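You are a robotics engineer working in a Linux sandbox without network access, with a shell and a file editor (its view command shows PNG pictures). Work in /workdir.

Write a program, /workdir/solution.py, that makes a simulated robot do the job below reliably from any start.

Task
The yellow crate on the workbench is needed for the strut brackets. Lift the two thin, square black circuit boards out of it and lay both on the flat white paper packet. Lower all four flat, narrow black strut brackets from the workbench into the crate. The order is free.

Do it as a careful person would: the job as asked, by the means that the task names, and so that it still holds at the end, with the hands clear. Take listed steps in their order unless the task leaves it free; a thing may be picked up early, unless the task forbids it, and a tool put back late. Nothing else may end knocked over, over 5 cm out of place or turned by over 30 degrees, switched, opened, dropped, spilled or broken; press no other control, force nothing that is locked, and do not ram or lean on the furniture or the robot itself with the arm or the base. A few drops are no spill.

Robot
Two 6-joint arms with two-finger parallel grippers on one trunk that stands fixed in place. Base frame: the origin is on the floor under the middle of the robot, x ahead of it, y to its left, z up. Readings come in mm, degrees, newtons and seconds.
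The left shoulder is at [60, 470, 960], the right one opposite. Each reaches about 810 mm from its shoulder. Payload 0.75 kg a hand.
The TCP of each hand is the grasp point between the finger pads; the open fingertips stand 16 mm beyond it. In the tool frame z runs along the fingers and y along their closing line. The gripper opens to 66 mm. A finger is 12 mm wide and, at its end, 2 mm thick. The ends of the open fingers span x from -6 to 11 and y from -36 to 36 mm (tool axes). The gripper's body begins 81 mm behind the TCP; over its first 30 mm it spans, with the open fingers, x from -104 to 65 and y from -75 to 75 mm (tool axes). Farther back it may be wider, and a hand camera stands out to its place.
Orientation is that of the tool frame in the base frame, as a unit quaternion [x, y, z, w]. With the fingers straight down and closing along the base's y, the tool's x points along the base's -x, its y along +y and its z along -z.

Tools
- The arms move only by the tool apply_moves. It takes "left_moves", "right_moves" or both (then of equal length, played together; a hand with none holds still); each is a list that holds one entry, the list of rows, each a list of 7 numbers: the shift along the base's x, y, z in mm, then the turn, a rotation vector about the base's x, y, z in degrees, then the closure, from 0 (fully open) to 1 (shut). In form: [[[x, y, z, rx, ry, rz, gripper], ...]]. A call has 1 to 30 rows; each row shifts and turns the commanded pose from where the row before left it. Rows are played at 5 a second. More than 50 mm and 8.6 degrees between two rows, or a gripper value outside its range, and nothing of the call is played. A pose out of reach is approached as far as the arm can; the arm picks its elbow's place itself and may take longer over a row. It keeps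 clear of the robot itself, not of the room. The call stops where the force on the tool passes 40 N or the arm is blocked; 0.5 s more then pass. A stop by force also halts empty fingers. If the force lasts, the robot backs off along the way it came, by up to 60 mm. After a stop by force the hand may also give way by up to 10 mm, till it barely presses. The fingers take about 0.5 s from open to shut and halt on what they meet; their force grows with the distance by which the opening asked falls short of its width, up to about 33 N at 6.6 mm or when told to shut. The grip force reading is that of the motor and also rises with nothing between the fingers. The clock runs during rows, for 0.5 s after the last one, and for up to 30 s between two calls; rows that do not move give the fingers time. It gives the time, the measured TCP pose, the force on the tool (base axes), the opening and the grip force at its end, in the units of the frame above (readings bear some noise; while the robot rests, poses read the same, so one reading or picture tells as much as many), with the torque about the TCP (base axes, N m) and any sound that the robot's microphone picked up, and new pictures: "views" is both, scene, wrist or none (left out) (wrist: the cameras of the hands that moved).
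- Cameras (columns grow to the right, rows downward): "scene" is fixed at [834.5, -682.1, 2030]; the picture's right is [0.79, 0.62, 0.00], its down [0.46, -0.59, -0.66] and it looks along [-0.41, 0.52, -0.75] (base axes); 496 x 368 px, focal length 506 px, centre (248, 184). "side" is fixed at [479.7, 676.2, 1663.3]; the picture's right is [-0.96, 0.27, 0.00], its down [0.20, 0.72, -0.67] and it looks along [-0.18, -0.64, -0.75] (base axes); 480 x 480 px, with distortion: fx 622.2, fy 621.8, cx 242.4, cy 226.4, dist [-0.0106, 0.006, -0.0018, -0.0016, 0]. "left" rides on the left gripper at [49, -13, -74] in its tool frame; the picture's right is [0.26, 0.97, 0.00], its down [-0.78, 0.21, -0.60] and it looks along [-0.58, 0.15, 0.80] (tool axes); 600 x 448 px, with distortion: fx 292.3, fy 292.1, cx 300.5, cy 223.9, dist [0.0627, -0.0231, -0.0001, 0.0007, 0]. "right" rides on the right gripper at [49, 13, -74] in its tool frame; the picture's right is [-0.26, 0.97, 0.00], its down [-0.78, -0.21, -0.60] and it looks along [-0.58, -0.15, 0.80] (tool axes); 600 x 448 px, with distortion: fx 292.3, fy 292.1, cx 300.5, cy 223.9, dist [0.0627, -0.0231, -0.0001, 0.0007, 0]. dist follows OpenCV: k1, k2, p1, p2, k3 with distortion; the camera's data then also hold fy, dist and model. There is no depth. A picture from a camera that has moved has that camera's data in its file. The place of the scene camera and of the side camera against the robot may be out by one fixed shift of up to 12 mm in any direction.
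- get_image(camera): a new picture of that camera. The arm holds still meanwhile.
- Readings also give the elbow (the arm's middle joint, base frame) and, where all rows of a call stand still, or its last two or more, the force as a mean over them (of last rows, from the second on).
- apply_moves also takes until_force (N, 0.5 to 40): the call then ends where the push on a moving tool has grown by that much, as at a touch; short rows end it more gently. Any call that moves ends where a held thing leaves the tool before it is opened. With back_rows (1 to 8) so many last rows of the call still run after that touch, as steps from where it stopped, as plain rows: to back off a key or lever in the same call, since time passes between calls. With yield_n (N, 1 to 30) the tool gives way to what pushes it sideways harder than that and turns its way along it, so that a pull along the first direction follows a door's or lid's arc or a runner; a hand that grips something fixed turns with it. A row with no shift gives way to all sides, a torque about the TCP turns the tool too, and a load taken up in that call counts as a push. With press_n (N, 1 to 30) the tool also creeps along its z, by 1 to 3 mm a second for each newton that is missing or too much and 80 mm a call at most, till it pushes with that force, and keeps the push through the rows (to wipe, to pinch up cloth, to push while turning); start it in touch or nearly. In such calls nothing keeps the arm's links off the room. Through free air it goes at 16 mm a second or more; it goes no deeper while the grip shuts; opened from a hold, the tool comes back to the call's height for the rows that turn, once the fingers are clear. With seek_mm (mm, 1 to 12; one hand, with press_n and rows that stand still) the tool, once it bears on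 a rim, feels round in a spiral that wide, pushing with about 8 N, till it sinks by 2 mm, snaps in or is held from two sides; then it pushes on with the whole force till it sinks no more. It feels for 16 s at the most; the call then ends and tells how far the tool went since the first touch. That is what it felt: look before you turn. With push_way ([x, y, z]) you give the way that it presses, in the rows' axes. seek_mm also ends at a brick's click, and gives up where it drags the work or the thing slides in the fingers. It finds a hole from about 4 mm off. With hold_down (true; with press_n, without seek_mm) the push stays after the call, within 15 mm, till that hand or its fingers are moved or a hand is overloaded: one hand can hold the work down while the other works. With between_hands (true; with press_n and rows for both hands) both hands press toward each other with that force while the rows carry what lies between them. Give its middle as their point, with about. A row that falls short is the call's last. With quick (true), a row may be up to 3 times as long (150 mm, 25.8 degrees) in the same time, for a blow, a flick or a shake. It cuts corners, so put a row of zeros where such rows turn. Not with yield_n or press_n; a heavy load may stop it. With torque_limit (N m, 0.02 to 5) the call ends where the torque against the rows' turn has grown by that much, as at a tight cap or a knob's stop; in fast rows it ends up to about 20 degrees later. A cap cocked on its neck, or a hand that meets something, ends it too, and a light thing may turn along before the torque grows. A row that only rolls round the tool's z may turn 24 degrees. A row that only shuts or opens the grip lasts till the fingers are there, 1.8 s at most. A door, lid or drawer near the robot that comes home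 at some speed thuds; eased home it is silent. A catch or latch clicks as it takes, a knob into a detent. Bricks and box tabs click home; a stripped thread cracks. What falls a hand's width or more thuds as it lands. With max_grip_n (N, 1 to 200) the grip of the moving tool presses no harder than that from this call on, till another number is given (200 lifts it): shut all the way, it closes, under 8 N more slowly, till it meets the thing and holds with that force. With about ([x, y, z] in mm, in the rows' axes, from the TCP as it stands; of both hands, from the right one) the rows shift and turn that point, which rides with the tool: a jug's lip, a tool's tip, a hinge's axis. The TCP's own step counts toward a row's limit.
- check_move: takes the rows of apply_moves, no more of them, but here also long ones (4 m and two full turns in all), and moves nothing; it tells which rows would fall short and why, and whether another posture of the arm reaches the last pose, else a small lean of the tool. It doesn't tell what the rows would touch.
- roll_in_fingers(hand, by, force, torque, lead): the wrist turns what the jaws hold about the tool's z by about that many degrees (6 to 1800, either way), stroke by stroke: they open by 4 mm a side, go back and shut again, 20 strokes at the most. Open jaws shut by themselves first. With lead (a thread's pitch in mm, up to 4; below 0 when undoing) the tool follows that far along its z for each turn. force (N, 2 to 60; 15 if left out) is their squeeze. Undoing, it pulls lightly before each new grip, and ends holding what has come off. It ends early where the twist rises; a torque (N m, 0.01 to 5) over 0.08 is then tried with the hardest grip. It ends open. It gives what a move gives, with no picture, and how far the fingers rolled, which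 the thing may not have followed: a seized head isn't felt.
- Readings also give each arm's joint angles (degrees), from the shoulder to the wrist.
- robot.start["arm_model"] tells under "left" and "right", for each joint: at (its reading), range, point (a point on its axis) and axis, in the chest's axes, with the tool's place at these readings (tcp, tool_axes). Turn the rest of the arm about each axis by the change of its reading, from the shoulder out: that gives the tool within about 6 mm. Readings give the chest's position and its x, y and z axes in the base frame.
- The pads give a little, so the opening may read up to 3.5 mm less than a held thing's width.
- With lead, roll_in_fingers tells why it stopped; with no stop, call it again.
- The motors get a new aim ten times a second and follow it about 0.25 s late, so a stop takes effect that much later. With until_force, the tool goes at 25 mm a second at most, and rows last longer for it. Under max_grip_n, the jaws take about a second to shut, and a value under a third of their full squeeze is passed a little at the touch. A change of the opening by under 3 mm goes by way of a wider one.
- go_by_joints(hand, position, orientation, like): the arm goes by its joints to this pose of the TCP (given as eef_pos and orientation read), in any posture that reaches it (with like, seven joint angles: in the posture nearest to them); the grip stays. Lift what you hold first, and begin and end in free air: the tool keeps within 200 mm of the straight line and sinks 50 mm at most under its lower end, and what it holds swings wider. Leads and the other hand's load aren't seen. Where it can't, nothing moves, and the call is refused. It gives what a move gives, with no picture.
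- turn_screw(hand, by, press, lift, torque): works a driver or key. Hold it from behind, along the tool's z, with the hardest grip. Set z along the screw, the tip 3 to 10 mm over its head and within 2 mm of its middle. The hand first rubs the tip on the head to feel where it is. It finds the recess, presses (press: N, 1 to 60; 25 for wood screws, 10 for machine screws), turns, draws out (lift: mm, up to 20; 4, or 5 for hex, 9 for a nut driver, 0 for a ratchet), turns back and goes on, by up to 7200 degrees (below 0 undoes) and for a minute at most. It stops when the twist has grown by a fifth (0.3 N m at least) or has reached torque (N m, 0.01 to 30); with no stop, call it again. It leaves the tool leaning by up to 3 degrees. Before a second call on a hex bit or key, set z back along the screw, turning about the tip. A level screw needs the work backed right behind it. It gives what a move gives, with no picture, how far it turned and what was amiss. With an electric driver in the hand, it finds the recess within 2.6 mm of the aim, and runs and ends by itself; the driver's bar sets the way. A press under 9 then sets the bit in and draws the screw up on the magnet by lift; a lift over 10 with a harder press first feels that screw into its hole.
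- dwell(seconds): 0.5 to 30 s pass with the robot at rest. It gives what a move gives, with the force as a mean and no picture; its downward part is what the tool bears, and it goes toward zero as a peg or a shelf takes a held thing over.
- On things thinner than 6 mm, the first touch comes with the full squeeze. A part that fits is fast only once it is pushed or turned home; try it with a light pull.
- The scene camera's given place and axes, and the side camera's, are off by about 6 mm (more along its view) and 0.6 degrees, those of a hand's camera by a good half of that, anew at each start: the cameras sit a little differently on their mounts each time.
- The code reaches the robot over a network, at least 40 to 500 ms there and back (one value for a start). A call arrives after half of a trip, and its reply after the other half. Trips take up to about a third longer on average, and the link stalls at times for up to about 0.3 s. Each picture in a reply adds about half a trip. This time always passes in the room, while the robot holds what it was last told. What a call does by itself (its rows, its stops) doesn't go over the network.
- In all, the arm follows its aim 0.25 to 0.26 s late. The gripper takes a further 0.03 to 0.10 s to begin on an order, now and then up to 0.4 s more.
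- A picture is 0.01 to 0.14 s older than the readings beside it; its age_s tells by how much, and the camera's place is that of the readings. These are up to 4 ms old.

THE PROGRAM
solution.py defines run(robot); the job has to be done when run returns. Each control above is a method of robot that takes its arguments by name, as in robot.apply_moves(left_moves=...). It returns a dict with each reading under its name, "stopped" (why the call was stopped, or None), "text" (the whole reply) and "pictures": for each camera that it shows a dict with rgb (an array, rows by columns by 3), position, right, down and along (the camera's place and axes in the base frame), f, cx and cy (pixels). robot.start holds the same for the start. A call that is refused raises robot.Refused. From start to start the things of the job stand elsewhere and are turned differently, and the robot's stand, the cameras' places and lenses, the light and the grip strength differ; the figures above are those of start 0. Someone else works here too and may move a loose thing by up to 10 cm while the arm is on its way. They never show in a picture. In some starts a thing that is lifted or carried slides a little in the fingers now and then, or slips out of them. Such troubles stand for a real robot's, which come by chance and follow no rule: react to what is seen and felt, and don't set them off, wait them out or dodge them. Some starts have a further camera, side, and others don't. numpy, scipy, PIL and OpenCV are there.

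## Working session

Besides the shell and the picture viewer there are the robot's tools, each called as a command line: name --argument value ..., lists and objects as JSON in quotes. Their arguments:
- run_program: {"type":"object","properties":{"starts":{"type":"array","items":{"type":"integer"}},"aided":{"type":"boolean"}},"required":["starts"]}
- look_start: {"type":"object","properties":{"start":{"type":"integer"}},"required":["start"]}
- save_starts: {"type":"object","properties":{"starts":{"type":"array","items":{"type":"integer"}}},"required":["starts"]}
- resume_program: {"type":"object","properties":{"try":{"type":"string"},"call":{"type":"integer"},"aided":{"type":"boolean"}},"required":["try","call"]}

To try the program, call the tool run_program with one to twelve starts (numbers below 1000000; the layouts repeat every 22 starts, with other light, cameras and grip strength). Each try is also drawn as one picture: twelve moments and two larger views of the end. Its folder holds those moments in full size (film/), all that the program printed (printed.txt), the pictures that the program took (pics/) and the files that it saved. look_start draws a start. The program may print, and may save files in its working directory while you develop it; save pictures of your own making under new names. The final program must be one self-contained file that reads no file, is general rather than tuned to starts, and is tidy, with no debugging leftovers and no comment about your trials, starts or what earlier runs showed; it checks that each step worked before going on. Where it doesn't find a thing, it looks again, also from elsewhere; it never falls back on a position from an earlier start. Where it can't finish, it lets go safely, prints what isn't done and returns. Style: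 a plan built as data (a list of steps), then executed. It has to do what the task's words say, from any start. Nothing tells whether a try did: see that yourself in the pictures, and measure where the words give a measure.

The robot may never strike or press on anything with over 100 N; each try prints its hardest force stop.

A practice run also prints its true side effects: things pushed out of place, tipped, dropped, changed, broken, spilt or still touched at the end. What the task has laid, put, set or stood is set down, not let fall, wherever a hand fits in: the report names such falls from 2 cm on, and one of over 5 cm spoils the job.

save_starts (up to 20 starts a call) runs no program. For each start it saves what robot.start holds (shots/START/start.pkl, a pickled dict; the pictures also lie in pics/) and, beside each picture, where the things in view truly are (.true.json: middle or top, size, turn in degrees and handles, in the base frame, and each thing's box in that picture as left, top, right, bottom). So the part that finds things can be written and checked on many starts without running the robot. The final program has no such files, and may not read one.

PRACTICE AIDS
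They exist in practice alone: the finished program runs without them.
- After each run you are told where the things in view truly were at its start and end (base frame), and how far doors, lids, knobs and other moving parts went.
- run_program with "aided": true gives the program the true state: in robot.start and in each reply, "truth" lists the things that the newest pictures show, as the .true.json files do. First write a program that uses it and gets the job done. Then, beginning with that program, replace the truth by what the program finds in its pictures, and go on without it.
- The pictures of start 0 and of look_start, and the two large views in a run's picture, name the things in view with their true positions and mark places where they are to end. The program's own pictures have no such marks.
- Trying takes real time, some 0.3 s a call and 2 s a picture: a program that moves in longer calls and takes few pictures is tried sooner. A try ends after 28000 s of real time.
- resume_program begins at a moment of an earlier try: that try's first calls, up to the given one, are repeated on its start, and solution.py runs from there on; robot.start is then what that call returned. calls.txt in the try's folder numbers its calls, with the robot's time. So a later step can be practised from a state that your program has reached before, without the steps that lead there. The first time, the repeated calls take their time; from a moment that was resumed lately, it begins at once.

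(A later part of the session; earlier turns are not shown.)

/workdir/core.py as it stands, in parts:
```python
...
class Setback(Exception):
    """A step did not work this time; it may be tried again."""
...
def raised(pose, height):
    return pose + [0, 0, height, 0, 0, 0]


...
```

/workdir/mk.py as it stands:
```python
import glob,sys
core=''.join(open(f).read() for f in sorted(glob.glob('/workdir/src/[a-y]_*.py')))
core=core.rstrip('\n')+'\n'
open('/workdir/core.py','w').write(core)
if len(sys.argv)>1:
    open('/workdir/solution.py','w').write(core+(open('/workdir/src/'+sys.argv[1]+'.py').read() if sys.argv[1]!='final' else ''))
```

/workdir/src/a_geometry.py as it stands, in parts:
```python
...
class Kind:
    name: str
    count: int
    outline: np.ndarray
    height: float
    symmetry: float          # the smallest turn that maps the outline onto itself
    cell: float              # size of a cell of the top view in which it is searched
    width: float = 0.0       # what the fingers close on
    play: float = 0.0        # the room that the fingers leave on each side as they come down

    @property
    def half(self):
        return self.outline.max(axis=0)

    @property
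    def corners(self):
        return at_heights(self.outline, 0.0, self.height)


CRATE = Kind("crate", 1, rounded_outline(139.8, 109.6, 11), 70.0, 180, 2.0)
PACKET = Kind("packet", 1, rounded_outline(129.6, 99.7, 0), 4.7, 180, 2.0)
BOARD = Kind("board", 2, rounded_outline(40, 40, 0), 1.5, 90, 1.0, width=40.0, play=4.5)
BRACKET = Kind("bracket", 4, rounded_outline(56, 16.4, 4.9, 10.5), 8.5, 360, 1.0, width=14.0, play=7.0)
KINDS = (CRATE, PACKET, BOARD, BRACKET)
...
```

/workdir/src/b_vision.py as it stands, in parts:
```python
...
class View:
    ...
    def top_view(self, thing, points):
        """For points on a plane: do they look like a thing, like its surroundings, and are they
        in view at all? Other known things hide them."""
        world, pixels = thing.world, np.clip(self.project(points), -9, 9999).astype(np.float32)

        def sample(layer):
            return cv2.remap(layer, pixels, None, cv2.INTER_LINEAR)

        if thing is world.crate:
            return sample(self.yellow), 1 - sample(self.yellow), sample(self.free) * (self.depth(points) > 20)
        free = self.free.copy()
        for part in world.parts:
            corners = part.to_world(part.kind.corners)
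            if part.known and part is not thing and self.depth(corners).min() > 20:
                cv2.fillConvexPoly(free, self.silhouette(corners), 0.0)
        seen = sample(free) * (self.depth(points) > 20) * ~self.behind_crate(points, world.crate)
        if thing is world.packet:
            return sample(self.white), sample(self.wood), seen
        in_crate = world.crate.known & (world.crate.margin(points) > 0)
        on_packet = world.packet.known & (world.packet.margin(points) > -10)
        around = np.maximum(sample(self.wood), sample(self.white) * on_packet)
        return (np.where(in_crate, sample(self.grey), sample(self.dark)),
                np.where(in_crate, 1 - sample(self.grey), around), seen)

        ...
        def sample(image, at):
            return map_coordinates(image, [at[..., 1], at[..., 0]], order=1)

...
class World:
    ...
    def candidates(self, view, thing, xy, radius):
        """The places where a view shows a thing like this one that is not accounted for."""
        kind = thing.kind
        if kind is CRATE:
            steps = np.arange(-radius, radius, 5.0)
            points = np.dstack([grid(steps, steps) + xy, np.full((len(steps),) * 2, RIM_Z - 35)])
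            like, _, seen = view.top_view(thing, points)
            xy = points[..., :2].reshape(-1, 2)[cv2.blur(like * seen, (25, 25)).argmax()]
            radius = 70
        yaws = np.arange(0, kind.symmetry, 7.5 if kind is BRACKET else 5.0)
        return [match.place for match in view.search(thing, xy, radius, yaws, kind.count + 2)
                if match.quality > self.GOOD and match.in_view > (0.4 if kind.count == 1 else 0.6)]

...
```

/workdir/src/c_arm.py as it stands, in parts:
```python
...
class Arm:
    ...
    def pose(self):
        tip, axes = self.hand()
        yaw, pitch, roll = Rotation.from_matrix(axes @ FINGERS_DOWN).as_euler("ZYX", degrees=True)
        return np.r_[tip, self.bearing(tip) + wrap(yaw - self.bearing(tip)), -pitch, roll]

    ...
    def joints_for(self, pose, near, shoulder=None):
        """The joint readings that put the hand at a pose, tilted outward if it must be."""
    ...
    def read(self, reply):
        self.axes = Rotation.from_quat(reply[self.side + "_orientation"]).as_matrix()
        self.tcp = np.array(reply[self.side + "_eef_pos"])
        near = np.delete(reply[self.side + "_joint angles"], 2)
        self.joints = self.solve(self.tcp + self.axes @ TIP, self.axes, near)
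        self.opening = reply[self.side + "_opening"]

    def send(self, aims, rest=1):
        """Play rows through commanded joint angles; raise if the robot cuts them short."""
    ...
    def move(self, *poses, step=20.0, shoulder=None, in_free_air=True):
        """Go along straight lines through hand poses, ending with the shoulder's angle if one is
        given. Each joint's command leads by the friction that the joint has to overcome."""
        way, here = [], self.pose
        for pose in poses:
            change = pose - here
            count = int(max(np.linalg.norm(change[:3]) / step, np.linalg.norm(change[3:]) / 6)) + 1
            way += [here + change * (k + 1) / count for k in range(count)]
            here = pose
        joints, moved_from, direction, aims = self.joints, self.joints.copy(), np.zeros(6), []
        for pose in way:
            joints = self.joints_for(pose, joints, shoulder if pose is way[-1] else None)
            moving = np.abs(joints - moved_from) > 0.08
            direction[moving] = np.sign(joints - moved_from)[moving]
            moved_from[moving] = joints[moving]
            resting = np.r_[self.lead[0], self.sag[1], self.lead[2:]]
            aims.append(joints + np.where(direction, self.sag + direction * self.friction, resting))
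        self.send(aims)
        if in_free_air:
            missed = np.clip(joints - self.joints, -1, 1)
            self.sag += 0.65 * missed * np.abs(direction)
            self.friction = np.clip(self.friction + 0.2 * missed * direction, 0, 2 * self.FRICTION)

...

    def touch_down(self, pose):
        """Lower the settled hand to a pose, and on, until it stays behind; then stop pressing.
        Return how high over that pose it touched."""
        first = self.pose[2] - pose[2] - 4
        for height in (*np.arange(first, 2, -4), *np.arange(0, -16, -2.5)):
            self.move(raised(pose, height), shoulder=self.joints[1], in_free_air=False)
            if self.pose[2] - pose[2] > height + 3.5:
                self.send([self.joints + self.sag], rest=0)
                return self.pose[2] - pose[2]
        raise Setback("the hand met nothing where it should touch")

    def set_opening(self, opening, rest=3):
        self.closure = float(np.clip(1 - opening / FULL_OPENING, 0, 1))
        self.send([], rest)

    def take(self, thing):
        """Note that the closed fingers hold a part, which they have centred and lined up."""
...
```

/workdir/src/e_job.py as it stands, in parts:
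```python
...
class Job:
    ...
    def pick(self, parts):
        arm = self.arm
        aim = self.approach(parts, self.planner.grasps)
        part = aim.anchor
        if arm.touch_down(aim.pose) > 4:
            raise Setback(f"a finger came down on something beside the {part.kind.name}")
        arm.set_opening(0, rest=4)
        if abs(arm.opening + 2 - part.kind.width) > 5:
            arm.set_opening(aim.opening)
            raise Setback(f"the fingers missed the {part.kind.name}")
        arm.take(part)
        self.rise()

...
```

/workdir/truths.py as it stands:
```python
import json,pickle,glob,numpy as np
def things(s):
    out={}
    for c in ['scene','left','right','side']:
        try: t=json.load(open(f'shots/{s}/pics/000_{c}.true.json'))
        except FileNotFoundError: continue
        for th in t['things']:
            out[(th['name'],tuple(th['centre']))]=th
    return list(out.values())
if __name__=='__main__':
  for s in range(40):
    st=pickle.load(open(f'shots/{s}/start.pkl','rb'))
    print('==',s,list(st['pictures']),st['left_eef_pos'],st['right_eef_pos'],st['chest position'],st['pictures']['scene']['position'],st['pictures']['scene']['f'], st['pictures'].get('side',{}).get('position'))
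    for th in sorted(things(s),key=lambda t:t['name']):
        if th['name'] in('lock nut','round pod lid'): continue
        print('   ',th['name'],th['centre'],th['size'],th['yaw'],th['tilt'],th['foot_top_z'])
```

```bash
cd /workdir && sed -n 25,66p runs/008_start2/printed.txt | cut -c1-170
```

```text
[12 19s] look 5 [ 367  -58 1031   53    5    1] skssssks cr0.67/0.69 bo0.85/1.00 bo0.84/1.00 br0.86/0.95 br0.80/0.73 br0.81/0.96
[13 23s]   move 1 [414.2 -26.4 995.    0.   16.9   4.5] off [ 0.6 -1.4  1.7  0.1  0.6 -0. ] lead [ 0.6 -2.   0.5]
[14 24s]   opening 49.0 48.9 0.0
[15 24s] look 6 [414 -27 995   0  18   5] skksssks cr0.81/0.37 bo0.87/0.98 br0.85/0.99 br0.84/0.67 br0.81/0.47
[16 28s]   move 5 [416.5 -24.1 947.9  -0.1  14.1   1. ] off [ 0.3  1.4 -0.  -0.1 -0.1  0.1] lead [ 0.  -1.1  0.2]
[17 28s] look 7 [417 -23 948   0  14   1] kksskkkk bo0.86/0.29 bo0.83/1.00
[18 29s]   move 2 [418.7 -21.6 933.9  -0.1  13.2  -0.2] off [-0.1 -0.   0.  -0.   0.3  0.4] lead [ 0.8 -2.5  1.4]
[19 30s]   move 1 [418.7 -21.6 918.9  -0.1  13.2  -0.2] off [-0.2 -0.7 -4.3 -0.  -0.5 -0.7] lead [ 0.  -0.7  0.3]
[20 31s]   move 1 [418.7 -21.6 918.9  -0.1  13.2  -0.2] off [ 0.1 -1.  -4.7 -0.  -0.4 -0.7] lead [-2.4 -0.6  0.2]
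[21 32s]   move 1 [418.7 -21.6 918.9  -0.1  13.2  -0.2] off [-0.2 -0.8 -0.5  0.  -0.2 -0.3] lead [-2.2 -0.9  0.3]
[22 32s] look 8 [418 -23 919   0  13   0] kksskkkk bo0.85/0.43 bo0.78/0.94
[23 34s]   move 1 [419.2 -21.5 918.9  -0.1  13.2  -0.2] off [-0.3 -0.1  0.1 -0.1  0.1  0.1] lead [-1.  -1.1  0.4]
[23 34s]  aim board 3 [419.2 -21.5 905.9  -0.1  13.2  -0.2] cost 3.1
[24 35s]   move 1 [419.2 -21.5 915.   -0.1  13.2  -0.2] off [-0.3  0.2  1.8  0.   0.1  0.2] lead [-1.1 -0.6  0. ]
[25 36s]   move 1 [419.2 -21.5 911.   -0.1  13.2  -0.2] off [-0.5  0.  -1.   0.2  0.1  0.2] lead [-1.1 -1.1  0.5]
[26 37s]   move 1 [419.2 -21.5 905.9  -0.1  13.2  -0.2] off [-0.3 -0.2  1.5  0.3  0.2  0.3] lead [-1.  -0.8  0.2]
[27 38s]   move 1 [419.2 -21.5 903.4  -0.1  13.2  -0.2] off [-0.2  0.1  3.8  0.3  0.3  0.4] lead [-1.  -0.3 -0.3]
[28 39s]   touch 1.4 off [-0.2  0.2  1.4  0.3  0.3  0.5] F [-2.0, -2.7, -4.7]
[29 40s]   opening 0.0 32.3 28.8
[30 42s]   opening 49.0 48.9 0.1
lay board 1 on the packet: the fingers missed the board
[31 44s]   move 7 [417.6 -23.4 995.    0.2  18.5   6.3] off [ 0.2 -0.9  1.2 -0.1 -0.   0.2] lead [-1.9 -1.2  0.6]
[32 47s]   move 1 [ 367.6  -51.6 1035.    53.3    6.5    0. ] off [ 1.3 -2.2  5.1 -0.2  0.7  0.3] lead [ 0.1 -1.2  0.6]
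[33 49s]   opening 66.0 65.9 0.0
[34 49s] look 9 [ 371  -51 1041   53    7    0] ssssssks cr0.65/0.69 pa0.88/0.37 bo0.83/1.00 bo0.80/1.00 br0.86/0.85 br0.81/0.66 br0.79/0.96
[35 53s]   move 1 [368.1 -21.5 995.    0.9   8.4   4.4] off [-2.6  0.4  1.9  0.5  0.1  0.1] lead [ 0.7 -1.4  0.7]
[36 54s]   opening 49.0 48.9 0.1
[37 54s] look 10 [365 -20 994   1   9   4] sksskksk cr0.73/0.44 bo0.79/1.00 bo0.70/1.00 br0.70/0.46
[38 57s]   move 5 [368.3 -21.5 947.3   1.2   5.8   0.8] off [-0.1  0.1 -2.2 -0.   0.3 -0.4] lead [ 0.3 -1.7  0.7]
[39 57s] look 11 [368 -22 946   1   6   0] kksskkkk bo0.71/0.94 bo0.57/1.00
[40 59s]   move 2 [368.  -22.  933.3   1.3   4.9  -0.5] off [-0.2 -0.3  3.3 -0.2  0.1  0.3] lead [ 0.8 -1.9  0.9]
[41 60s]   move 1 [368.  -22.  918.3   1.3   4.9  -0.5] off [ 0.6 -1.8 -0.6 -0.1 -0.2 -0.6] lead [ 0.8 -1.6  0.6]
[42 61s]   move 1 [368.  -22.  918.3   1.3   4.9  -0.5] off [-0.4 -0.  -0.7  0.  -0.  -0.2] lead [-0.3 -2.2  0.9]
[43 61s] look 12 [368 -22 917   1   5  -1] kksskkkk bo0.80/0.63 bo0.59/1.00
[43 61s]  aim board 2 [368.1 -22.1 905.3   1.2   4.9  -0.5] cost 3.1
[44 63s]   move 1 [368.1 -22.1 913.5   1.2   4.9  -0.5] off [ 0.4  0.4  1.6  0.1  0.1 -0.1] lead [-0.5 -1.2  0.4]
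[45 64s]   move 1 [368.1 -22.1 909.5   1.2   4.9  -0.5] off [ 1.4 -0.4  4.  -0.1  0.   0. ] lead [-0.3 -1.   0.1]
[46 65s]   touch 8.1 off [ 1.4 -0.5  8.1 -0.1  0.   0. ] F [2.5, 2.9, -0.7]
lay board 1 on the packet: a finger came down on something beside the board
[47 67s]   move 6 [369.5 -22.6 995.    1.1   8.5   4.4] off [-0.  -0.2 -0.8  0.  -0.1  0. ] lead [-1.5 -1.9  1. ]
[48 69s]   move 1 [ 366.   -51.2 1035.    53.4    6.5    0. ] off [ 2.1 -0.4  0.2 -0.2 -0.4  0.2] lead [-2.7 -0.2 -0.3]
[49 71s]   opening 66.0 65.9 0.1
```

```bash
cd /workdir && python3 - <<'E'
import re
p='src/c_arm.py';s=open(p).read()
s=s.replace('''        for pose in way:
            joints = self.joints_for(pose, joints, shoulder if pose is way[-1] else None)
''','''        for pose, share in zip(way, np.linspace(0, 1, len(way) + 1)[1:]):
            joints = self.joints_for(pose, joints, shoulder and
                                     self.joints[1] + share * (shoulder - self.joints[1]))
''')
a=s.index('    def touch_down');b=s.index('    def set_opening')
s=s[:a]+'''    def touch_down(self, pose):
        """Lower the settled hand to a pose and on, till it stays well behind and sinks no more.
        Return how high over that pose it touched; it is left pressing lightly."""
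        for depth, step in ((3, 4), *((depth, 30) for depth in range(7, 22, 3))):
            before = self.pose[2] - pose[2]
            self.move(raised(pose, -depth), step=step, shoulder=self.joints[1], in_free_air=False)
            height = self.pose[2] - pose[2]
            if height + depth > (6.5 if before - height < 0.7 else 10):
                return height
        raise Setback("the hand met nothing where it should touch")

    def ease(self):
        """Stop pressing."""
        self.send([self.joints + self.sag], rest=0)

'''+s[b:]
open(p,'w').write(s)
p='src/e_job.py';s=open(p).read()
s=s.replace("if arm.touch_down(aim.pose) > 4:","if arm.touch_down(aim.pose) > 5:")
s=s.replace("""        arm.touch_down(aim.pose)
        self.world.put""","""        arm.touch_down(aim.pose)
        arm.ease()
        self.world.put""")
open(p,'w').write(s)
E
cat t1.py t7.py
```

```text
import pickle,time,sys
from core import *
from truths import things
np.set_printoptions(precision=1,suppress=True,linewidth=200)
NAMES={'yellow crate':CRATE,'white packet':PACKET,'square sensor board':BOARD,'strut bracket':BRACKET}
class R: pass
def errs(w,T,only=None):
    out=[]
    for t in w.things:
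        if not t.known or (only and not only(t)): out.append('-');continue
        c=[x for x in T if NAMES.get(x['name']) is t.kind]
        if not c: out.append('?');continue
        x=min(c,key=lambda x:np.linalg.norm(x['centre'][:2]-t.xy))
        e=t.xy-x['centre'][:2];a=wrap(t.place[2]-x['yaw']-(0 if t.kind is BRACKET else 90),t.kind.symmetry)
        out.append('%.0f,%.0f,%.0f'%(*e,a))
    return ' '.join(o.ljust(11) for o in out)
if __name__=='__main__':
  for s in range(40):
    st=pickle.load(open(f'shots/{s}/start.pkl','rb'));r=R();r.start=st
    for cam in('scene','side'):
        t0=time.time();w=World();arms=[Arm(r,h,w) for h in('left','right')]
        v=View(st['pictures'][cam])
        for a in arms: a.blank_out_in(v)
        w.discover(v,CRATE,np.array([450,0]),600)
        if w.crate.known:
            for k in KINDS[1:]: w.discover(v,k,w.crate.xy,400 if k is PACKET else 280)
        print(s,cam.ljust(5),errs(w,things(s)),'%.1fs'%(time.time()-t0))
from t1 import *
import core
res={}
for s in range(40):
    st=pickle.load(open(f'shots/{s}/start.pkl','rb'));r=R();r.start=st
    for cam in('scene','side'):
        w=World();arms=[Arm(r,h,w) for h in('left','right')]
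        v=View(st['pictures'][cam])
        for a in arms: a.blank_out_in(v)
        T=things(s);orig=v.search;got=[]
        def srch(*a,**k):
            m=orig(*a,**k);got.append((a[0].kind,m));return m
        v.search=srch;w.GOOD=0.2
        w.discover(v,CRATE,np.array([450,0]),600)
        if w.crate.known:
            for k in KINDS[1:]: w.discover(v,k,w.crate.xy,400 if k is PACKET else 280)
        for k,ms in got:
            for m in ms:
                d=min(np.linalg.norm(x['centre'][:2]-m.place[:2]) for x in T if NAMES.get(x['name']) is k) if any(NAMES.get(x['name']) is k for x in T) else 999
                res.setdefault((k.name,d<40),[]).append((m.quality,m.in_view,s,cam,d))
for k,v in sorted(res.items()):
    lim=0.4 if k[0] in('crate','packet') else 0.6
    q=np.array([x[0] for x in v if x[1]>lim])
    print(k,len(v),len(q),np.percentile(q,[0,5,25,50,75,95,100]).round(2).tolist() if len(q) else '')
print([(round(float(x[0]),2),round(float(x[1]),2),x[2],x[3]) for x in res['crate',True] if x[0]<0.6 or x[1]<0.5])
```

```bash
cd /workdir && python3 - <<'E'
p='src/b_vision.py';s=open(p).read()
s=s.replace("return sample(self.white), sample(self.wood), seen","return sample(self.white), sample(self.wood), seen * (1 - sample(self.dark))")
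open(p,'w').write(s)
E
python3 mk.py && sed -i 's/np.set_printoptions(precision=1/np.set_printoptions(precision=2/' t1.py && echo "print([(round(float(x[0]),2),round(float(x[1]),2),x[2],x[3],int(x[4])) for x in res['packet',False] if x[0]>0.5 and x[1]>0.4])" >> t7.py && time python3 t7.py
```

```text
('board', np.False_) 227 227 [-0.44, -0.25, -0.1, 0.03, 0.19, 0.35, 0.41]
('board', np.True_) 93 56 [-0.09, 0.07, 0.28, 0.46, 0.59, 0.73, 0.8]
('bracket', np.False_) 89 81 [-0.29, -0.25, -0.12, 0.08, 0.26, 0.41, 0.45]
('bracket', np.True_) 391 324 [-0.16, -0.07, 0.34, 0.53, 0.65, 0.77, 0.84]
('crate', np.False_) 159 159 [-0.32, -0.17, -0.06, -0.0, 0.05, 0.21, 0.34]
('crate', np.True_) 81 81 [0.23, 0.5, 0.64, 0.72, 0.79, 0.84, 0.88]
('packet', np.False_) 163 159 [-0.53, -0.46, -0.21, -0.03, 0.11, 0.5, 0.7]
('packet', np.True_) 77 77 [0.72, 0.79, 0.84, 0.88, 0.91, 0.94, 0.95]
[(0.59, 1.0, 1, 'scene'), (0.52, 1.0, 1, 'side'), (0.6, 0.65, 5, 'side'), (0.48, 0.96, 6, 'scene'), (0.44, 1.0, 8, 'scene'), (0.5, 1.0, 11, 'scene'), (0.46, 1.0, 12, 'scene'), (0.58, 1.0, 17, 'side'), (0.56, 1.0, 18, 'side'), (0.23, 0.84, 19, 'side'), (0.59, 1.0, 23, 'scene'), (0.72, 0.42, 26, 'scene'), (0.6, 1.0, 26, 'side'), (0.52, 1.0, 29, 'side'), (0.54, 0.78, 31, 'scene'), (0.58, 0.74, 37, 'side')]
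[(0.55, 0.44, 0, 'side', 149), (0.57, 0.6, 2, 'scene', 144), (0.58, 0.57, 18, 'scene', 139), (0.6, 0.59, 23, 'side', 249), (0.7, 0.44, 24, 'scene', 167), (0.61, 0.53, 29, 'scene', 134), (0.58, 0.66, 30, 'scene', 189), (0.53, 0.68, 37, 'scene', 195)]
real	2m48.762s
user	2m25.777s
sys	0m23.778s
```

```bash
cd /workdir && python3 - <<'E'
p='src/a_geometry.py';s=open(p).read()
s=s.replace('''    cell: float              # size of a cell of the top view in which it is searched
''','''    cell: float              # size of a cell of the top view in which it is searched
    convincing: float        # the quality that a match needs to count as a new find
''')
s=s.replace('70.0, 180, 2.0)','70.0, 180, 2.0, 0.4)').replace('4.7, 180, 2.0)','4.7, 180, 2.0, 0.7)')
s=s.replace('1.5, 90, 1.0, width','1.5, 90, 1.0, 0.5, width').replace('8.5, 360, 1.0, width','8.5, 360, 1.0, 0.5, width')
open(p,'w').write(s)
p='src/b_vision.py';s=open(p).read()
s=s.replace("if match.quality > self.GOOD and match.in_view > (0.4 if kind.count == 1 else 0.6)]","if match.quality > kind.convincing and match.in_view > (0.5 if kind.count == 1 else 0.6)]")
open(p,'w').write(s)
E
python3 mk.py z_debug
```

```text
(no output)
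```

run_program --starts '[0,1,3,5,11,15]'

```text
start 0: the program ran to its end; ended at 259 s after 174 calls; force stops 0; side effects: none; picture: runs/009_start0/film.png
truly, at the start (base frame, mm): square sensor board middle [272.0, 173.0, 907.0], turned -45.0 degrees; white packet middle [522.0, 255.0, 902.0], turned -113.0 degrees; square sensor board middle [307.0, 208.0, 908.0], turned -45.0 degrees; strut bracket middle [410.0, 123.0, 904.0], turned -174.0 degrees; yellow crate middle [289.0, 190.0, 936.0], turned -45.0 degrees; strut bracket middle [432.0, 164.0, 904.0], turned -81.0 degrees; strut bracket middle [462.0, 132.0, 904.0], turned -82.0 degrees; strut bracket middle [442.0, 79.0, 904.0], turned -79.0 degrees; nut bag middle [364.0, 341.0, 909.0], turned -18.0 degrees; lock nut middle [400.0, 317.0, 902.0], turned -45.0 degrees; lock nut middle [399.0, 329.0, 902.0], turned -25.0 degrees; round pod lid middle [616.0, 449.0, 1014.0], turned -17.0 degrees; parachute pod middle [616.0, 449.0, 955.0], turned -17.0 degrees
truly, at the end (base frame, mm): square sensor board middle [547.0, 239.0, 907.0], turned 66.0 degrees; white packet middle [523.0, 254.0, 902.0], turned -113.0 degrees; square sensor board middle [496.0, 265.0, 907.0], turned 67.0 degrees; strut bracket middle [262.0, 170.0, 917.0], turned 55.0 degrees; yellow crate middle [292.0, 186.0, 935.0], turned -43.0 degrees; strut bracket middle [265.0, 167.0, 908.0], turned -130.0 degrees; strut bracket middle [308.0, 215.0, 908.0], turned 43.0 degrees; strut bracket middle [283.0, 155.0, 908.0], turned -133.0 degrees; nut bag middle [364.0, 341.0, 909.0], turned -18.0 degrees; round pod lid middle [616.0, 449.0, 1014.0], turned -17.0 degrees; parachute pod middle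 [616.0, 449.0, 955.0], turned -17.0 degrees
 kkkkkskk br0.89/1.00
[154 226s]   move 2 [411.6 122.4 928.6   5.1   6.2   0.2] off [0.1 1.3 0.1 0.  0.1 0. ] lead [ 0.5 -0.9  0.4]
[155 227s]   move 1 [411.6 122.4 913.6   5.1   6.2   0.2] off [ 0.1 -0.3 -1.   0.  -0.4  0.7] lead [ 0.4 -1.   0.6]
[156 227s] look 44 [412 122 913   5   6   1] kkkkkskk br0.86/0.97
[156 227s]  aim bracket 5 [411.7 122.2 900.6   5.1   6.2   0.2] cost 0.3
[157 229s]   move 1 [411.7 122.2 897.6   5.1   6.2   0.2] off [ 0.5  0.   2.8 -0.1  0.4 -0.1] lead [-0.5 -0.5 -0. ]
[158 230s]   move 1 [411.7 122.2 893.6   5.1   6.2   0.2] off [ 0.8 -0.9  7.2 -0.1  0.7 -0.7] lead [-0.3 -0.1 -0.5]
[158 230s]   touch 0.2 off [ 0.8 -0.9  0.2 -0.1  0.7 -0.7] F [6.8, -8.0, 13.8]
[159 232s]   opening 0.0 12.9 32.9
[160 234s]   move 7 [413.8 121.8 995.    5.    7.2  -0.6] off [ 0.8  0.3 -3.6 -0.3 -0.2  0.7] lead [-2.2 -1.3  0.4]
[161 237s]   move 1 [ 282.9  196.9 1035.   -50.7   -3.6    0. ] off [-0.2 -0.6  5.2  0.   0.9 -0. ] lead [-1.4 -0.7  0.4]
[162 237s] look 45 [ 282  197 1041  -51   -3    0] skkkk-ss cr0.63/0.37 br0.54/0.68 br0.83/0.73
[163 242s]   move 1 [ 261.3  170.8  995.  -133.2    8.6   -2.9] off [-0.1  0.1  0.2  0.  -0.1 -0.4] lead [ 0.2 -0.8 -0. ]
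[164 242s] look 46 [ 261  171  995 -133    8   -3] skkkk-sk cr0.88/0.23 br0.51/0.18
[165 244s]   move 5 [ 261.4  170.8  948.1 -133.2    8.6   -2.9] off [ 0.2 -0.1  1.5  0.1 -0.1 -0.4] lead [ 0.1 -0.  -0.6]
[166 244s] look 47 [ 261  171  950 -133    9   -3] kkkkk-kk 
[167 246s]   move 2 [ 261.4  170.8  934.1 -133.2    8.6   -2.9] off [-0.5  0.3  0.9 -0.1 -0.1  0.1] lead [ 0.2 -0.  -0.6]
[168 247s]   move 1 [ 261.4  170.8  919.1 -133.2    8.6   -2.9] off [-0.  -0.8 -1.6 -0.1 -0.1 -1.6] lead [ 0.2 -0.3 -0.3]
[168 247s]  aim crate 0 [ 261.4  170.8  906.1 -133.2    8.6   -2.9] cost 4.8
[169 249s]   move 1 [ 261.4  170.8  903.1 -133.2    8.6   -2.9] off [ 0.2  3.4 11.7  0.1  0.4  1.5] lead [ 0.4  0.6 -1.1]
[169 249s]   touch 8.7 off [0.2 3.4 8.7 0.1 0.4 1.5] F [3.9, -2.7, 21.6]
[171 251s]   opening 19.9 19.9 0.1
[172 253s]   move 6 [ 264.   168.3  995.  -133.2    8.9   -1.3] off [ 0.3 -0.4 -0.9 -0.   0.1 -0.2] lead [-1.8 -0.9 -0.1]
[173 253s] look 48 [ 264  168  994 -133    9   -2] skkkksks cr0.70/0.26 br0.82/0.34 br0.84/0.36
[173 253s] PLACED 293,183,46 523,253,-22 498,264,-23 548,238,-23 309,213,44 265,162,-493 286,153,-130 262,166,-117
[174 259s]   move 1 [ 296.6  292.4 1142.     0.    -0.3    0.3] off [ 0.1  0.1 -0.6 -0.4  0.3 -0.6] lead [ 0.6 -1.5  0.6]
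Done.
[174 259s] real time 407 cpu 31

start 1: the program ran to its end; ended at 426 s after 265 calls; force stops 0; side effects: none; picture: runs/009_start1/film.png
truly, at the start (base frame, mm): square sensor board middle [414.0, -70.0, 907.0], turned -90.0 degrees; white packet middle [627.0, -196.0, 902.0], turned -108.0 degrees; square sensor board middle [465.0, -70.0, 908.0], turned -90.0 degrees; strut bracket middle [477.0, -203.0, 904.0], turned 141.0 degrees; yellow crate middle [439.0, -70.0, 936.0], turned -90.0 degrees; strut bracket middle [522.0, -190.0, 904.0], turned -126.0 degrees; strut bracket middle [520.0, -234.0, 904.0], turned -127.0 degrees; strut bracket middle [469.0, -257.0, 904.0], turned -124.0 degrees
truly, at the end (base frame, mm): square sensor board middle [652.0, -213.0, 907.0], turned -48.0 degrees; white packet middle [626.0, -194.0, 902.0], turned -108.0 degrees; square sensor board middle [598.0, -194.0, 907.0], turned -38.0 degrees; strut bracket middle [477.0, -50.0, 908.0], turned -178.0 degrees; yellow crate middle [440.0, -66.0, 935.0], turned -89.0 degrees; strut bracket middle [456.0, -99.0, 911.0], turned -176.0 degrees; strut bracket middle [420.0, -52.0, 908.0], turned -178.0 degrees; strut bracket middle [467.0, -77.0, 908.0], turned 180.0 degrees
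  move 1 [ 418.3 -146.9 1100.    76.4    9.6    0. ] off [-0.3  0.2  0.8 -0.1 -0.4  0.3] lead [-0.1 -0.8 -0.1]
[243 388s] look 77 [ 418 -147 1100   76    9    0] -sss-kkk pa0.90/0.62 bo0.66/0.59 bo0.67/1.00
[244 393s]   move 1 [ 300.  -470.1 1140.     0.     0.     0. ] off [-3.3 -0.3  6.5  0.3  1.4  0.2] lead [-1.   0.2 -0. ]
[245 393s]   discovered crate 0 [433. -69.   0.]
[247 398s]   move 1 [406.9 -57.7 995.   -0.5   8.    3.5] off [ 0.4 -1.3 -5.5 -0.1  0.3 -0.3] lead [ 0.8 -2.5  1.2]
[248 398s] look 78 [407 -59 991  -1   8   4] skkk-kkk cr0.69/0.20
[249 402s]   move 1 [ 413.7  -96.9 1035.    46.4    6.2    0. ] off [ 0.7  2.9 -7.3  0.2 -1.   0.2] lead [-2.1 -1.5  0.6]
[250 402s] look 79 [ 412  -94 1027   47    5    0] kkks-skk bo0.85/0.60 br0.78/0.55
[251 406s]   move 1 [478.9 -55.5 994.2   0.2  21.3   7.2] off [-0.  -1.  -0.7  0.1  0.   0.2] lead [ 0.7 -2.5  0.9]
[252 406s] look 80 [479 -57 994   0  21   7] skkk-kkk cr0.69/0.20
[253 409s]   move 4 [480.9 -53.1 952.2   0.5  18.1   4. ] off [ 0.2  1.  -1.5 -0.   0.1  0. ] lead [ 0.5 -2.1  1.1]
[254 409s] look 81 [481 -52 951   0  18   4] kkkk-kss br0.60/0.23 br0.62/0.34
[255 411s]   move 2 [483.  -51.  938.2   0.5  18.1   4. ] off [-2.4 -2.3 -2.7  0.4 -0.2 -0.5] lead [ 0.9 -2.   1.2]
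[256 412s]   move 1 [483.  -51.  923.2   0.5  17.    3. ] off [ 0.3 -0.  -2.2 -0.1 -0.1 -0.2] lead [ 0.7 -2.8  1.5]
[256 412s]  aim crate 0 [483.  -51.  910.2   0.5  17.    3. ] cost 3.0
[257 414s]   move 1 [483.  -51.  907.2   0.5  17.    3. ] off [ 0.1 -0.1  1.6  0.1 -0.  -0. ] lead [-0.4 -1.6  1.1]
[258 415s]   move 1 [483.  -51.  903.2   0.5  17.    3. ] off [ 0.3  0.2  4.8  0.1  0.1 -0. ] lead [-0.5 -0.7  0.3]
[259 416s]   move 1 [483.  -51.  900.2   0.5  17.    3. ] off [0.9 0.4 6.8 0.  0.3 0.3] lead [-0.2 -0.9  0.5]
[260 418s]   move 1 [483.  -51.  897.2   0.5  17.    3. ] off [ 1.   0.5  9.8 -0.3  0.7  0.9] lead [-0.  -0.8  0.4]
[260 418s]   touch -3.2 off [ 1.   0.5 -3.2 -0.3  0.7  0.9] F [14.2, 16.9, 13.7]
[262 420s]   opening 19.9 20.1 0.1
[263 422s]   move 7 [483.1 -50.6 995.    0.2  21.7   8.1] off [ 0.1  0.   0.7  0.1 -0.1 -0.3] lead [-2.  -2.   0.8]
[264 422s] look 82 [483 -51 996   0  22   8] skkksksk cr0.59/0.23 br0.81/0.55 br0.73/0.47
[264 422s] PLACED 444,-65,1 631,-195,-18 657,-215,41 603,-195,-38 483,-50,180 423,-50,-182 476,-82,-8 465,-88,-182
[265 426s]   move 1 [ 278.3 -216.2 1165.5   -0.    -0.2   -0.5] off [-2.2 -2.7  9.6 -0.   1.1  1.2] lead [-0.9 -1.4  0.7]
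Done.
[265 426s] real time 666 cpu 49

start 3: the program ran to its end; ended at 312 s after 194 calls; force stops 0; side effects: none; picture: runs/009_start3/film.png
truly, at the start (base frame, mm): square sensor board middle [364.0, -20.0, 907.0], turned -90.0 degrees; white packet middle [588.0, -145.0, 902.0], turned 19.0 degrees; square sensor board middle [415.0, -20.0, 908.0], turned -90.0 degrees; strut bracket middle [427.0, -153.0, 904.0], turned 141.0 degrees; yellow crate middle [389.0, -20.0, 936.0], turned -90.0 degrees; strut bracket middle [472.0, -140.0, 904.0], turned -126.0 degrees; strut bracket middle [470.0, -183.0, 904.0], turned -127.0 degrees; strut bracket middle [419.0, -206.0, 904.0], turned -124.0 degrees
truly, at the end (base frame, mm): square sensor board middle [588.0, -176.0, 907.0], turned -68.0 degrees; white packet middle [589.0, -146.0, 902.0], turned 19.0 degrees; square sensor board middle [573.0, -122.0, 907.0], turned -64.0 degrees; strut bracket middle [367.0, -27.0, 917.0], turned 175.0 degrees; yellow crate middle [389.0, -12.0, 935.0], turned -89.0 degrees; strut bracket middle [358.0, 7.0, 908.0], turned -176.0 degrees; strut bracket middle [414.0, 4.0, 908.0], turned 175.0 degrees; strut bracket middle [367.0, -22.0, 908.0], turned -178.0 degrees
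914  -39    7   -1] kkkkkskk br0.85/0.88
[174 276s]  aim bracket 5 [ 433.2 -154.2  900.7  -39.1    7.7   -0.1] cost 0.6
[175 279s]   move 1 [ 433.2 -154.2  897.7  -39.1    7.7   -0.1] off [ 0.3  1.7  3.1  0.1 -0.1  0.8] lead [-0.5 -0.6  0.2]
[176 280s]   move 1 [ 433.2 -154.2  893.7  -39.1    7.7   -0.1] off [ 0.4  2.2  7.2  0.  -0.1  1.3] lead [-0.4  0.1 -0.7]
[176 280s]   touch 0.2 off [ 0.4  2.2  0.2  0.  -0.1  1.3] F [7.8, 10.2, 11.6]
[177 282s]   opening 0.0 13.2 20.9
[178 284s]   move 7 [ 434.4 -153.5  995.   -38.9    7.6    1.1] off [ 2.5  1.4 -0.6  0.2  0.1  0.4] lead [-1.7 -2.2  1. ]
[179 288s]   move 1 [ 365.6  -48.3 1035.    53.7    7.8    0. ] off [ 1.2 -1.6  2.2 -0.5  0.2  0.1] lead [ 0.1 -1.3  0.5]
[180 288s] look 45 [ 368  -48 1038   53    8    0] ksssk-ss pa0.88/0.42 bo0.75/0.97 bo0.67/0.63 br0.74/0.86 br0.54/0.55
[181 293s]   move 1 [372.1 -26.2 995.    1.8  11.5   1.3] off [-0.6 -0.1 -1.1  0.2 -0.1 -0.1] lead [ 0.2 -1.7  0.7]
[182 293s] look 46 [372 -26 994   2  11   1] skkks-ss cr0.57/0.27 br0.75/0.69 br0.83/0.51 br0.79/0.26
[183 296s]   move 5 [372.2 -26.1 948.3   1.8   8.8  -2.3] off [-0.8 -2.8 -3.4  0.2 -0.3 -0.5] lead [ 0.4 -1.6  0.6]
[184 296s] look 47 [372 -29 945   2   8  -3] kkkkk-sk br0.90/0.34
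[185 298s]   move 2 [372.2 -26.1 934.3   1.8   7.9  -3.5] off [-0.1  1.4  1.1 -0.1 -0.   0.1] lead [ 0.  -1.3  0.3]
[186 300s]   move 1 [372.2 -26.1 919.3   1.8   7.9  -3.5] off [ 0.1  1.7  5.5 -0.1  0.1  0.3] lead [-0.8 -0.3 -0.2]
[187 301s]   move 1 [372.2 -26.1 919.3   1.8   7.9  -3.5] off [ 0.1  1.3  0.6 -0.   0.1  0.2] lead [-1.  -0.2 -0.1]
[188 302s]   move 1 [372.2 -26.1 919.3   1.8   7.9  -3.5] off [-0.4 -0.6 -2.3  0.1  0.1 -0.2] lead [-0.7 -0.9  0.7]
[188 302s]  aim crate 0 [372.2 -26.1 906.3   1.8   7.9  -3.5] cost 4.8
[189 304s]   move 1 [372.2 -26.1 903.3   1.8   7.9  -3.5] off [ 2.6  1.8 11.6  0.   0.9  1.5] lead [ 0.  -0.3  0.1]
[189 304s]   touch 8.6 off [2.6 1.8 8.6 0.  0.9 1.5] F [10.5, 16.9, 14.7]
[191 306s]   opening 20.2 20.2 0.1
[192 309s]   move 6 [374.9 -24.2 995.    1.6  12.4   2.8] off [-0.4 -0.  -1.7 -0.2 -0.   0. ] lead [-1.8 -1.3  0.5]
[193 309s] look 48 [374 -24 994   1  13   3] skkkssss cr0.52/0.29 br0.75/0.71 br0.71/0.43 br0.87/0.52 br0.79/0.51
[193 309s] PLACED 396,-12,0 597,-147,-71 581,-124,25 596,-178,21 398,7,-6 380,-29,1 362,6,-178 371,-24,-177
[194 312s]   move 1 [ 270.8 -225.4 1161.9    0.1   -0.2   -0.5] off [-0.8 -1.1  7.3  0.1  0.7  0.4] lead [-1.6 -0.2  0. ]
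Done.
[194 312s] real time 455 cpu 34

start 5: the program ran to its end; ended at 260 s after 185 calls; force stops 0; side effects: none; picture: runs/009_start5/film.png
truly, at the start (base frame, mm): square sensor board middle [364.0, -20.0, 907.0], turned -90.0 degrees; white packet middle [563.0, -225.0, 902.0], turned 9.0 degrees; square sensor board middle [415.0, -20.0, 908.0], turned -90.0 degrees; strut bracket middle [427.0, -153.0, 904.0], turned 141.0 degrees; yellow crate middle [389.0, -20.0, 936.0], turned -90.0 degrees; strut bracket middle [472.0, -140.0, 904.0], turned -126.0 degrees; strut bracket middle [470.0, -183.0, 904.0], turned -127.0 degrees; strut bracket middle [419.0, -206.0, 904.0], turned -124.0 degrees
truly, at the end (base frame, mm): square sensor board middle [553.0, -196.0, 907.0], turned -77.0 degrees; white packet middle [564.0, -224.0, 902.0], turned 10.0 degrees; square sensor board middle [566.0, -257.0, 907.0], turned -78.0 degrees; strut bracket middle [422.0, -28.0, 917.0], turned -178.0 degrees; yellow crate middle [388.0, -17.0, 935.0], turned -89.0 degrees; strut bracket middle [364.0, -4.0, 908.0], turned -178.0 degrees; strut bracket middle [357.0, -34.0, 908.0], turned 179.0 degrees; strut bracket middle [420.0, -29.0, 908.0], turned -178.0 degrees
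kk bo0.82/0.56 br0.83/0.97
[164 227s]  aim bracket 5 [ 425.4 -152.   900.7  -38.5    8.3   -0. ] cost 0.6
[165 229s]   move 1 [ 425.4 -152.   897.7  -38.5    8.3   -0. ] off [ 0.8  0.2  3.1 -0.1  0.   0.6] lead [-0.3 -1.   0.2]
[166 230s]   move 1 [ 425.4 -152.   893.7  -38.5    8.3   -0. ] off [ 0.7  0.4  7.3 -0.   0.2  1.5] lead [ 0.3 -1.1  0.3]
[166 230s]   touch 0.3 off [ 0.7  0.4  0.3 -0.   0.2  1.5] F [10.5, 10.9, 11.4]
[167 232s]   opening 0.0 12.7 33.2
[168 234s]   move 7 [ 426.7 -151.8  995.   -38.8    8.6    1.9] off [-0.1  0.3  3.7 -0.2  0.3  0.7] lead [-1.2 -2.6  1.2]
[169 238s]   move 1 [ 359.4  -46.9 1035.    54.2    6.5    0. ] off [-0.3  0.1 -2.1  0.1 -0.4  0.5] lead [ 1.  -2.6  1. ]
[170 238s] look 45 [ 359  -47 1033   54    6    0] kkkks-sk br0.68/0.47 br0.72/0.70
[171 242s]   move 1 [417.4 -29.4 995.    1.1  15.3   5.8] off [-1.8  0.6 -0.9  0.1 -0.3  0.1] lead [ 1.2 -3.   1.1]
[172 242s] look 46 [416 -29 994   1  15   6] skkkk-ks cr0.93/0.25 br0.90/0.22
[173 245s]   move 5 [417.1 -29.3 949.1   1.4  12.4   2.3] off [-0.3  2.  -0.5 -0.   0.5  0.1] lead [ 1.1 -3.1  1.6]
[174 245s] look 47 [417 -27 949   1  13   2] kkkkk-kk 
[175 247s]   move 2 [417.1 -29.3 935.1   1.4  11.5   1.2] off [-1.   0.1  1.1  0.  -0.1  0.2] lead [ 1.4 -3.4  1.6]
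[176 248s]   move 1 [419.  -26.9 920.1   1.4  10.5   0. ] off [ 0.3  0.3 -1.9  0.  -0.3 -0.5] lead [ 0.8 -2.5  1. ]
[177 249s]   move 1 [419.  -26.9 920.1   1.4  10.5   0. ] off [-0.9 -2.  -3.5  0.2 -0.2 -0.6] lead [-1.3 -2.6  1.5]
[178 250s]   move 1 [419.  -26.9 920.1   1.4  10.5   0. ] off [-0.4 -1.5 -2.   0.1  0.1 -0.3] lead [-0.  -3.8  1.7]
[179 251s]   move 1 [419.  -26.9 920.1   1.4  10.5   0. ] off [ 1.3  0.8  3.1 -0.1  0.2  0.5] lead [-0.2 -3.   1.4]
[179 251s]  aim crate 0 [419.  -26.9 907.1   1.4  10.5   0. ] cost 4.5
[180 253s]   move 1 [419.  -26.9 904.1   1.4  10.5   0. ] off [ 1.5  0.4 11.3  0.1  0.9  0.9] lead [ 0.7 -2.   1.1]
[180 253s]   touch 8.3 off [1.5 0.4 8.3 0.1 0.9 0.9] F [6.8, 7.7, 9.4]
[182 255s]   opening 19.7 19.7 0.0
[183 257s]   move 6 [420.6 -27.  995.    1.5  16.4   6.5] off [ 0.5 -1.3  0.2  0.  -0.3 -0.3] lead [-1.6 -1.9  0.8]
[184 257s] look 48 [421 -28 995   2  16   6] skkkkskk cr0.76/0.27 br0.92/0.23
[184 257s] PLACED 386,-16,1 563,-223,-80 565,-253,11 552,-194,13 355,-31,-179 419,-26,181 360,-1,-178 417,-25,-177
[185 260s]   move 1 [ 269.  -226.9 1162.     0.1   -0.3   -0.3] off [-0.9 -1.1 10.   0.3  0.7  0.8] lead [-1.4 -1.   0.3]
Done.
[185 260s] real time 393 cpu 31

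start 11: the program ran to its end; ended at 7 s after 9 calls; force stops 0; side effects: none; picture: runs/009_start11/film.png
truly, at the start (base frame, mm): square sensor board middle [364.0, -20.0, 907.0], turned -90.0 degrees; white packet middle [570.0, -138.0, 902.0], turned 167.0 degrees; square sensor board middle [415.0, -20.0, 908.0], turned -90.0 degrees; strut bracket middle [427.0, -153.0, 904.0], turned 141.0 degrees; yellow crate middle [389.0, -20.0, 936.0], turned -90.0 degrees; strut bracket middle [472.0, -140.0, 904.0], turned -126.0 degrees; strut bracket middle [470.0, -183.0, 904.0], turned -127.0 degrees; strut bracket middle [419.0, -206.0, 904.0], turned -124.0 degrees; nut bag middle [548.0, 34.0, 909.0], turned -63.0 degrees
truly, at the end (base frame, mm): square sensor board middle [364.0, -20.0, 907.0], turned -90.0 degrees; white packet middle [570.0, -138.0, 902.0], turned 167.0 degrees; square sensor board middle [415.0, -20.0, 908.0], turned -90.0 degrees; strut bracket middle [427.0, -153.0, 904.0], turned 141.0 degrees; yellow crate middle [389.0, -20.0, 936.0], turned -90.0 degrees; strut bracket middle [472.0, -140.0, 904.0], turned -126.0 degrees; strut bracket middle [470.0, -183.0, 904.0], turned -127.0 degrees; strut bracket middle [419.0, -206.0, 904.0], turned -124.0 degrees; nut bag middle [548.0, 34.0, 909.0], turned -63.0 degrees
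[1 0s]   discovered crate 0 [393.  -7.   0.]
[1 0s]   discovered packet 1 [ 575. -129.   75.]
[1 0s]   discovered board 2 [368. -10.   0.]
[1 0s]   discovered bracket 4 [ 475.  -174.  -127.5]
[1 0s]   discovered bracket 5 [ 477.  -130.  -127.5]
[1 0s]   discovered bracket 6 [ 431.  -143.   142.5]
[1 0s]   discovered bracket 7 [ 424.  -197.  -127.5]
find the work and choose an arm: -0.0015151515151514694 is not a number from 0 to 1
find the work and choose an arm: -0.0015151515151514694 is not a number from 0 to 1
find the work and choose an arm: -0.0015151515151514694 is not a number from 0 to 1
Not done: find the work and choose an arm
[9 0s] real time 19 cpu 7

start 15: the program ran to its end; ended at 284 s after 176 calls; force stops 0; side effects: none; picture: runs/009_start15/film.png
truly, at the start (base frame, mm): square sensor board middle [314.0, -70.0, 907.0], turned -90.0 degrees; white packet middle [523.0, -247.0, 902.0], turned 13.0 degrees; square sensor board middle [365.0, -70.0, 908.0], turned -90.0 degrees; strut bracket middle [377.0, -203.0, 904.0], turned 141.0 degrees; yellow crate middle [339.0, -70.0, 936.0], turned -90.0 degrees; strut bracket middle [422.0, -190.0, 904.0], turned -126.0 degrees; strut bracket middle [420.0, -233.0, 904.0], turned -127.0 degrees; strut bracket middle [369.0, -256.0, 904.0], turned -124.0 degrees
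truly, at the end (base frame, mm): square sensor board middle [518.0, -216.0, 907.0], turned -70.0 degrees; white packet middle [524.0, -247.0, 902.0], turned 13.0 degrees; square sensor board middle [531.0, -276.0, 907.0], turned -74.0 degrees; strut bracket middle [370.0, -69.0, 917.0], turned -178.0 degrees; yellow crate middle [340.0, -60.0, 935.0], turned -88.0 degrees; strut bracket middle [305.0, -74.0, 908.0], turned -179.0 degrees; strut bracket middle [319.0, -46.0, 908.0], turned -178.0 degrees; strut bracket middle [369.0, -69.0, 908.0], turned -177.0 degrees
 [ 384.9 -205.6  928.7  -39.6    7.7   -0.1] off [ 1.  -0.3  0.1  0.  -0.1 -0.2] lead [ 0.1 -0.2 -0.3]
[157 250s]   move 1 [ 384.9 -205.6  913.7  -39.6    7.7   -0.1] off [ 0.5 -0.6 -0.5  0.2 -0.4 -0.9] lead [ 0.5 -0.8  0.4]
[158 250s] look 44 [ 385 -206  913  -39    7   -1] kkkkkskk br0.87/0.96
[158 250s]  aim bracket 5 [ 385.  -205.3  900.7  -39.7    7.7   -0.1] cost 0.6
[159 252s]   move 1 [ 385.  -205.3  897.7  -39.7    7.7   -0.1] off [ 0.4  0.1  3.7 -0.2  0.1  0.9] lead [-0.5 -0.1 -0.5]
[160 254s]   move 1 [ 385.  -205.3  893.7  -39.7    7.7   -0.1] off [ 0.6  0.3  8.  -0.2  0.5  2. ] lead [ 0.1 -0.1 -0.7]
[160 254s]   touch 1.0 off [ 0.6  0.3  1.  -0.2  0.5  2. ] F [4.4, 5.4, 15.2]
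[161 255s]   opening 0.0 13.1 29.9
[162 258s]   move 7 [ 384.7 -206.4  995.   -39.9    8.2    1.9] off [-0.4 -0.9 -0.7  0.  -0.1 -0.1] lead [-1.6 -1.3  0.5]
[163 262s]   move 1 [ 338.2  -75.3 1035.    54.5   -0.6    0. ] off [ 0.4 -0.3 -4.7 -0.2 -0.4  0.2] lead [ 0.2 -1.7  0.8]
[164 262s] look 45 [ 339  -75 1031   54   -1    0] skkss-ks cr0.56/0.39 bo0.72/0.51 br0.84/0.70 br0.89/0.57
[165 266s]   move 1 [379.  -72.  995.    1.7   7.2  -0.9] off [-0.3 -0.   1.2 -0.1 -0.  -0.1] lead [ 0.2 -1.3  0.1]
[166 266s] look 46 [379 -72 996   2   7  -1] skkks-sk cr0.88/0.26 br0.74/0.21 br0.50/0.20
[167 269s]   move 5 [379.  -72.6 948.9   1.6   7.2  -0.9] off [ 0.3  1.2  1.5 -0.1  0.3  0.2] lead [ 0.3 -0.7  0.3]
[168 269s] look 47 [379 -71 950   2   7  -1] kkkks-ks br0.66/0.31 br0.62/0.17
[169 272s]   move 2 [379.  -72.6 934.9   1.6   7.2  -0.9] off [-0.2  0.5 -1.3  0.1  0.1  0.2] lead [ 0.3 -1.1  0.8]
[170 273s]   move 1 [379.  -72.6 919.9   1.6   7.2  -0.9] off [-0.5 -0.5 -0.9 -0.2 -0.7 -0.8] lead [ 0.1 -0.8  0.3]
[170 273s]  aim crate 0 [379.  -72.6 906.9   1.6   7.2  -0.9] cost 4.5
[171 275s]   move 1 [379.  -72.6 903.9   1.6   7.2  -0.9] off [ 1.9  1.7 10.9 -0.   0.7  0.7] lead [-0.1 -0.1 -0.1]
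[171 275s]   touch 7.9 off [ 1.9  1.7  7.9 -0.   0.7  0.7] F [7.6, 13.7, 15.2]
[173 277s]   opening 20.1 19.8 0.0
[174 280s]   move 6 [381.  -70.7 995.    1.6   7.9  -0.2] off [-0.8 -0.8 -0.2  0.2 -0.3 -0.3] lead [-1.9 -1.3  0.4]
[175 280s] look 48 [380 -72 995   2   8   0] skkksskk cr0.77/0.28 br0.74/0.18 br0.92/0.21
[175 280s] PLACED 351,-61,0 532,-251,-77 539,-281,14 528,-221,18 327,-48,-178 380,-70,181 377,-73,-177 314,-74,-179
[176 284s]   move 1 [ 269.9 -317.6 1141.7   -0.    -0.3   -0.3] off [-1.4 -0.8  8.7  0.1  1.4  0.9] lead [-1.   0.1  0.2]
Done.
[176 284s] real time 427 cpu 30
```

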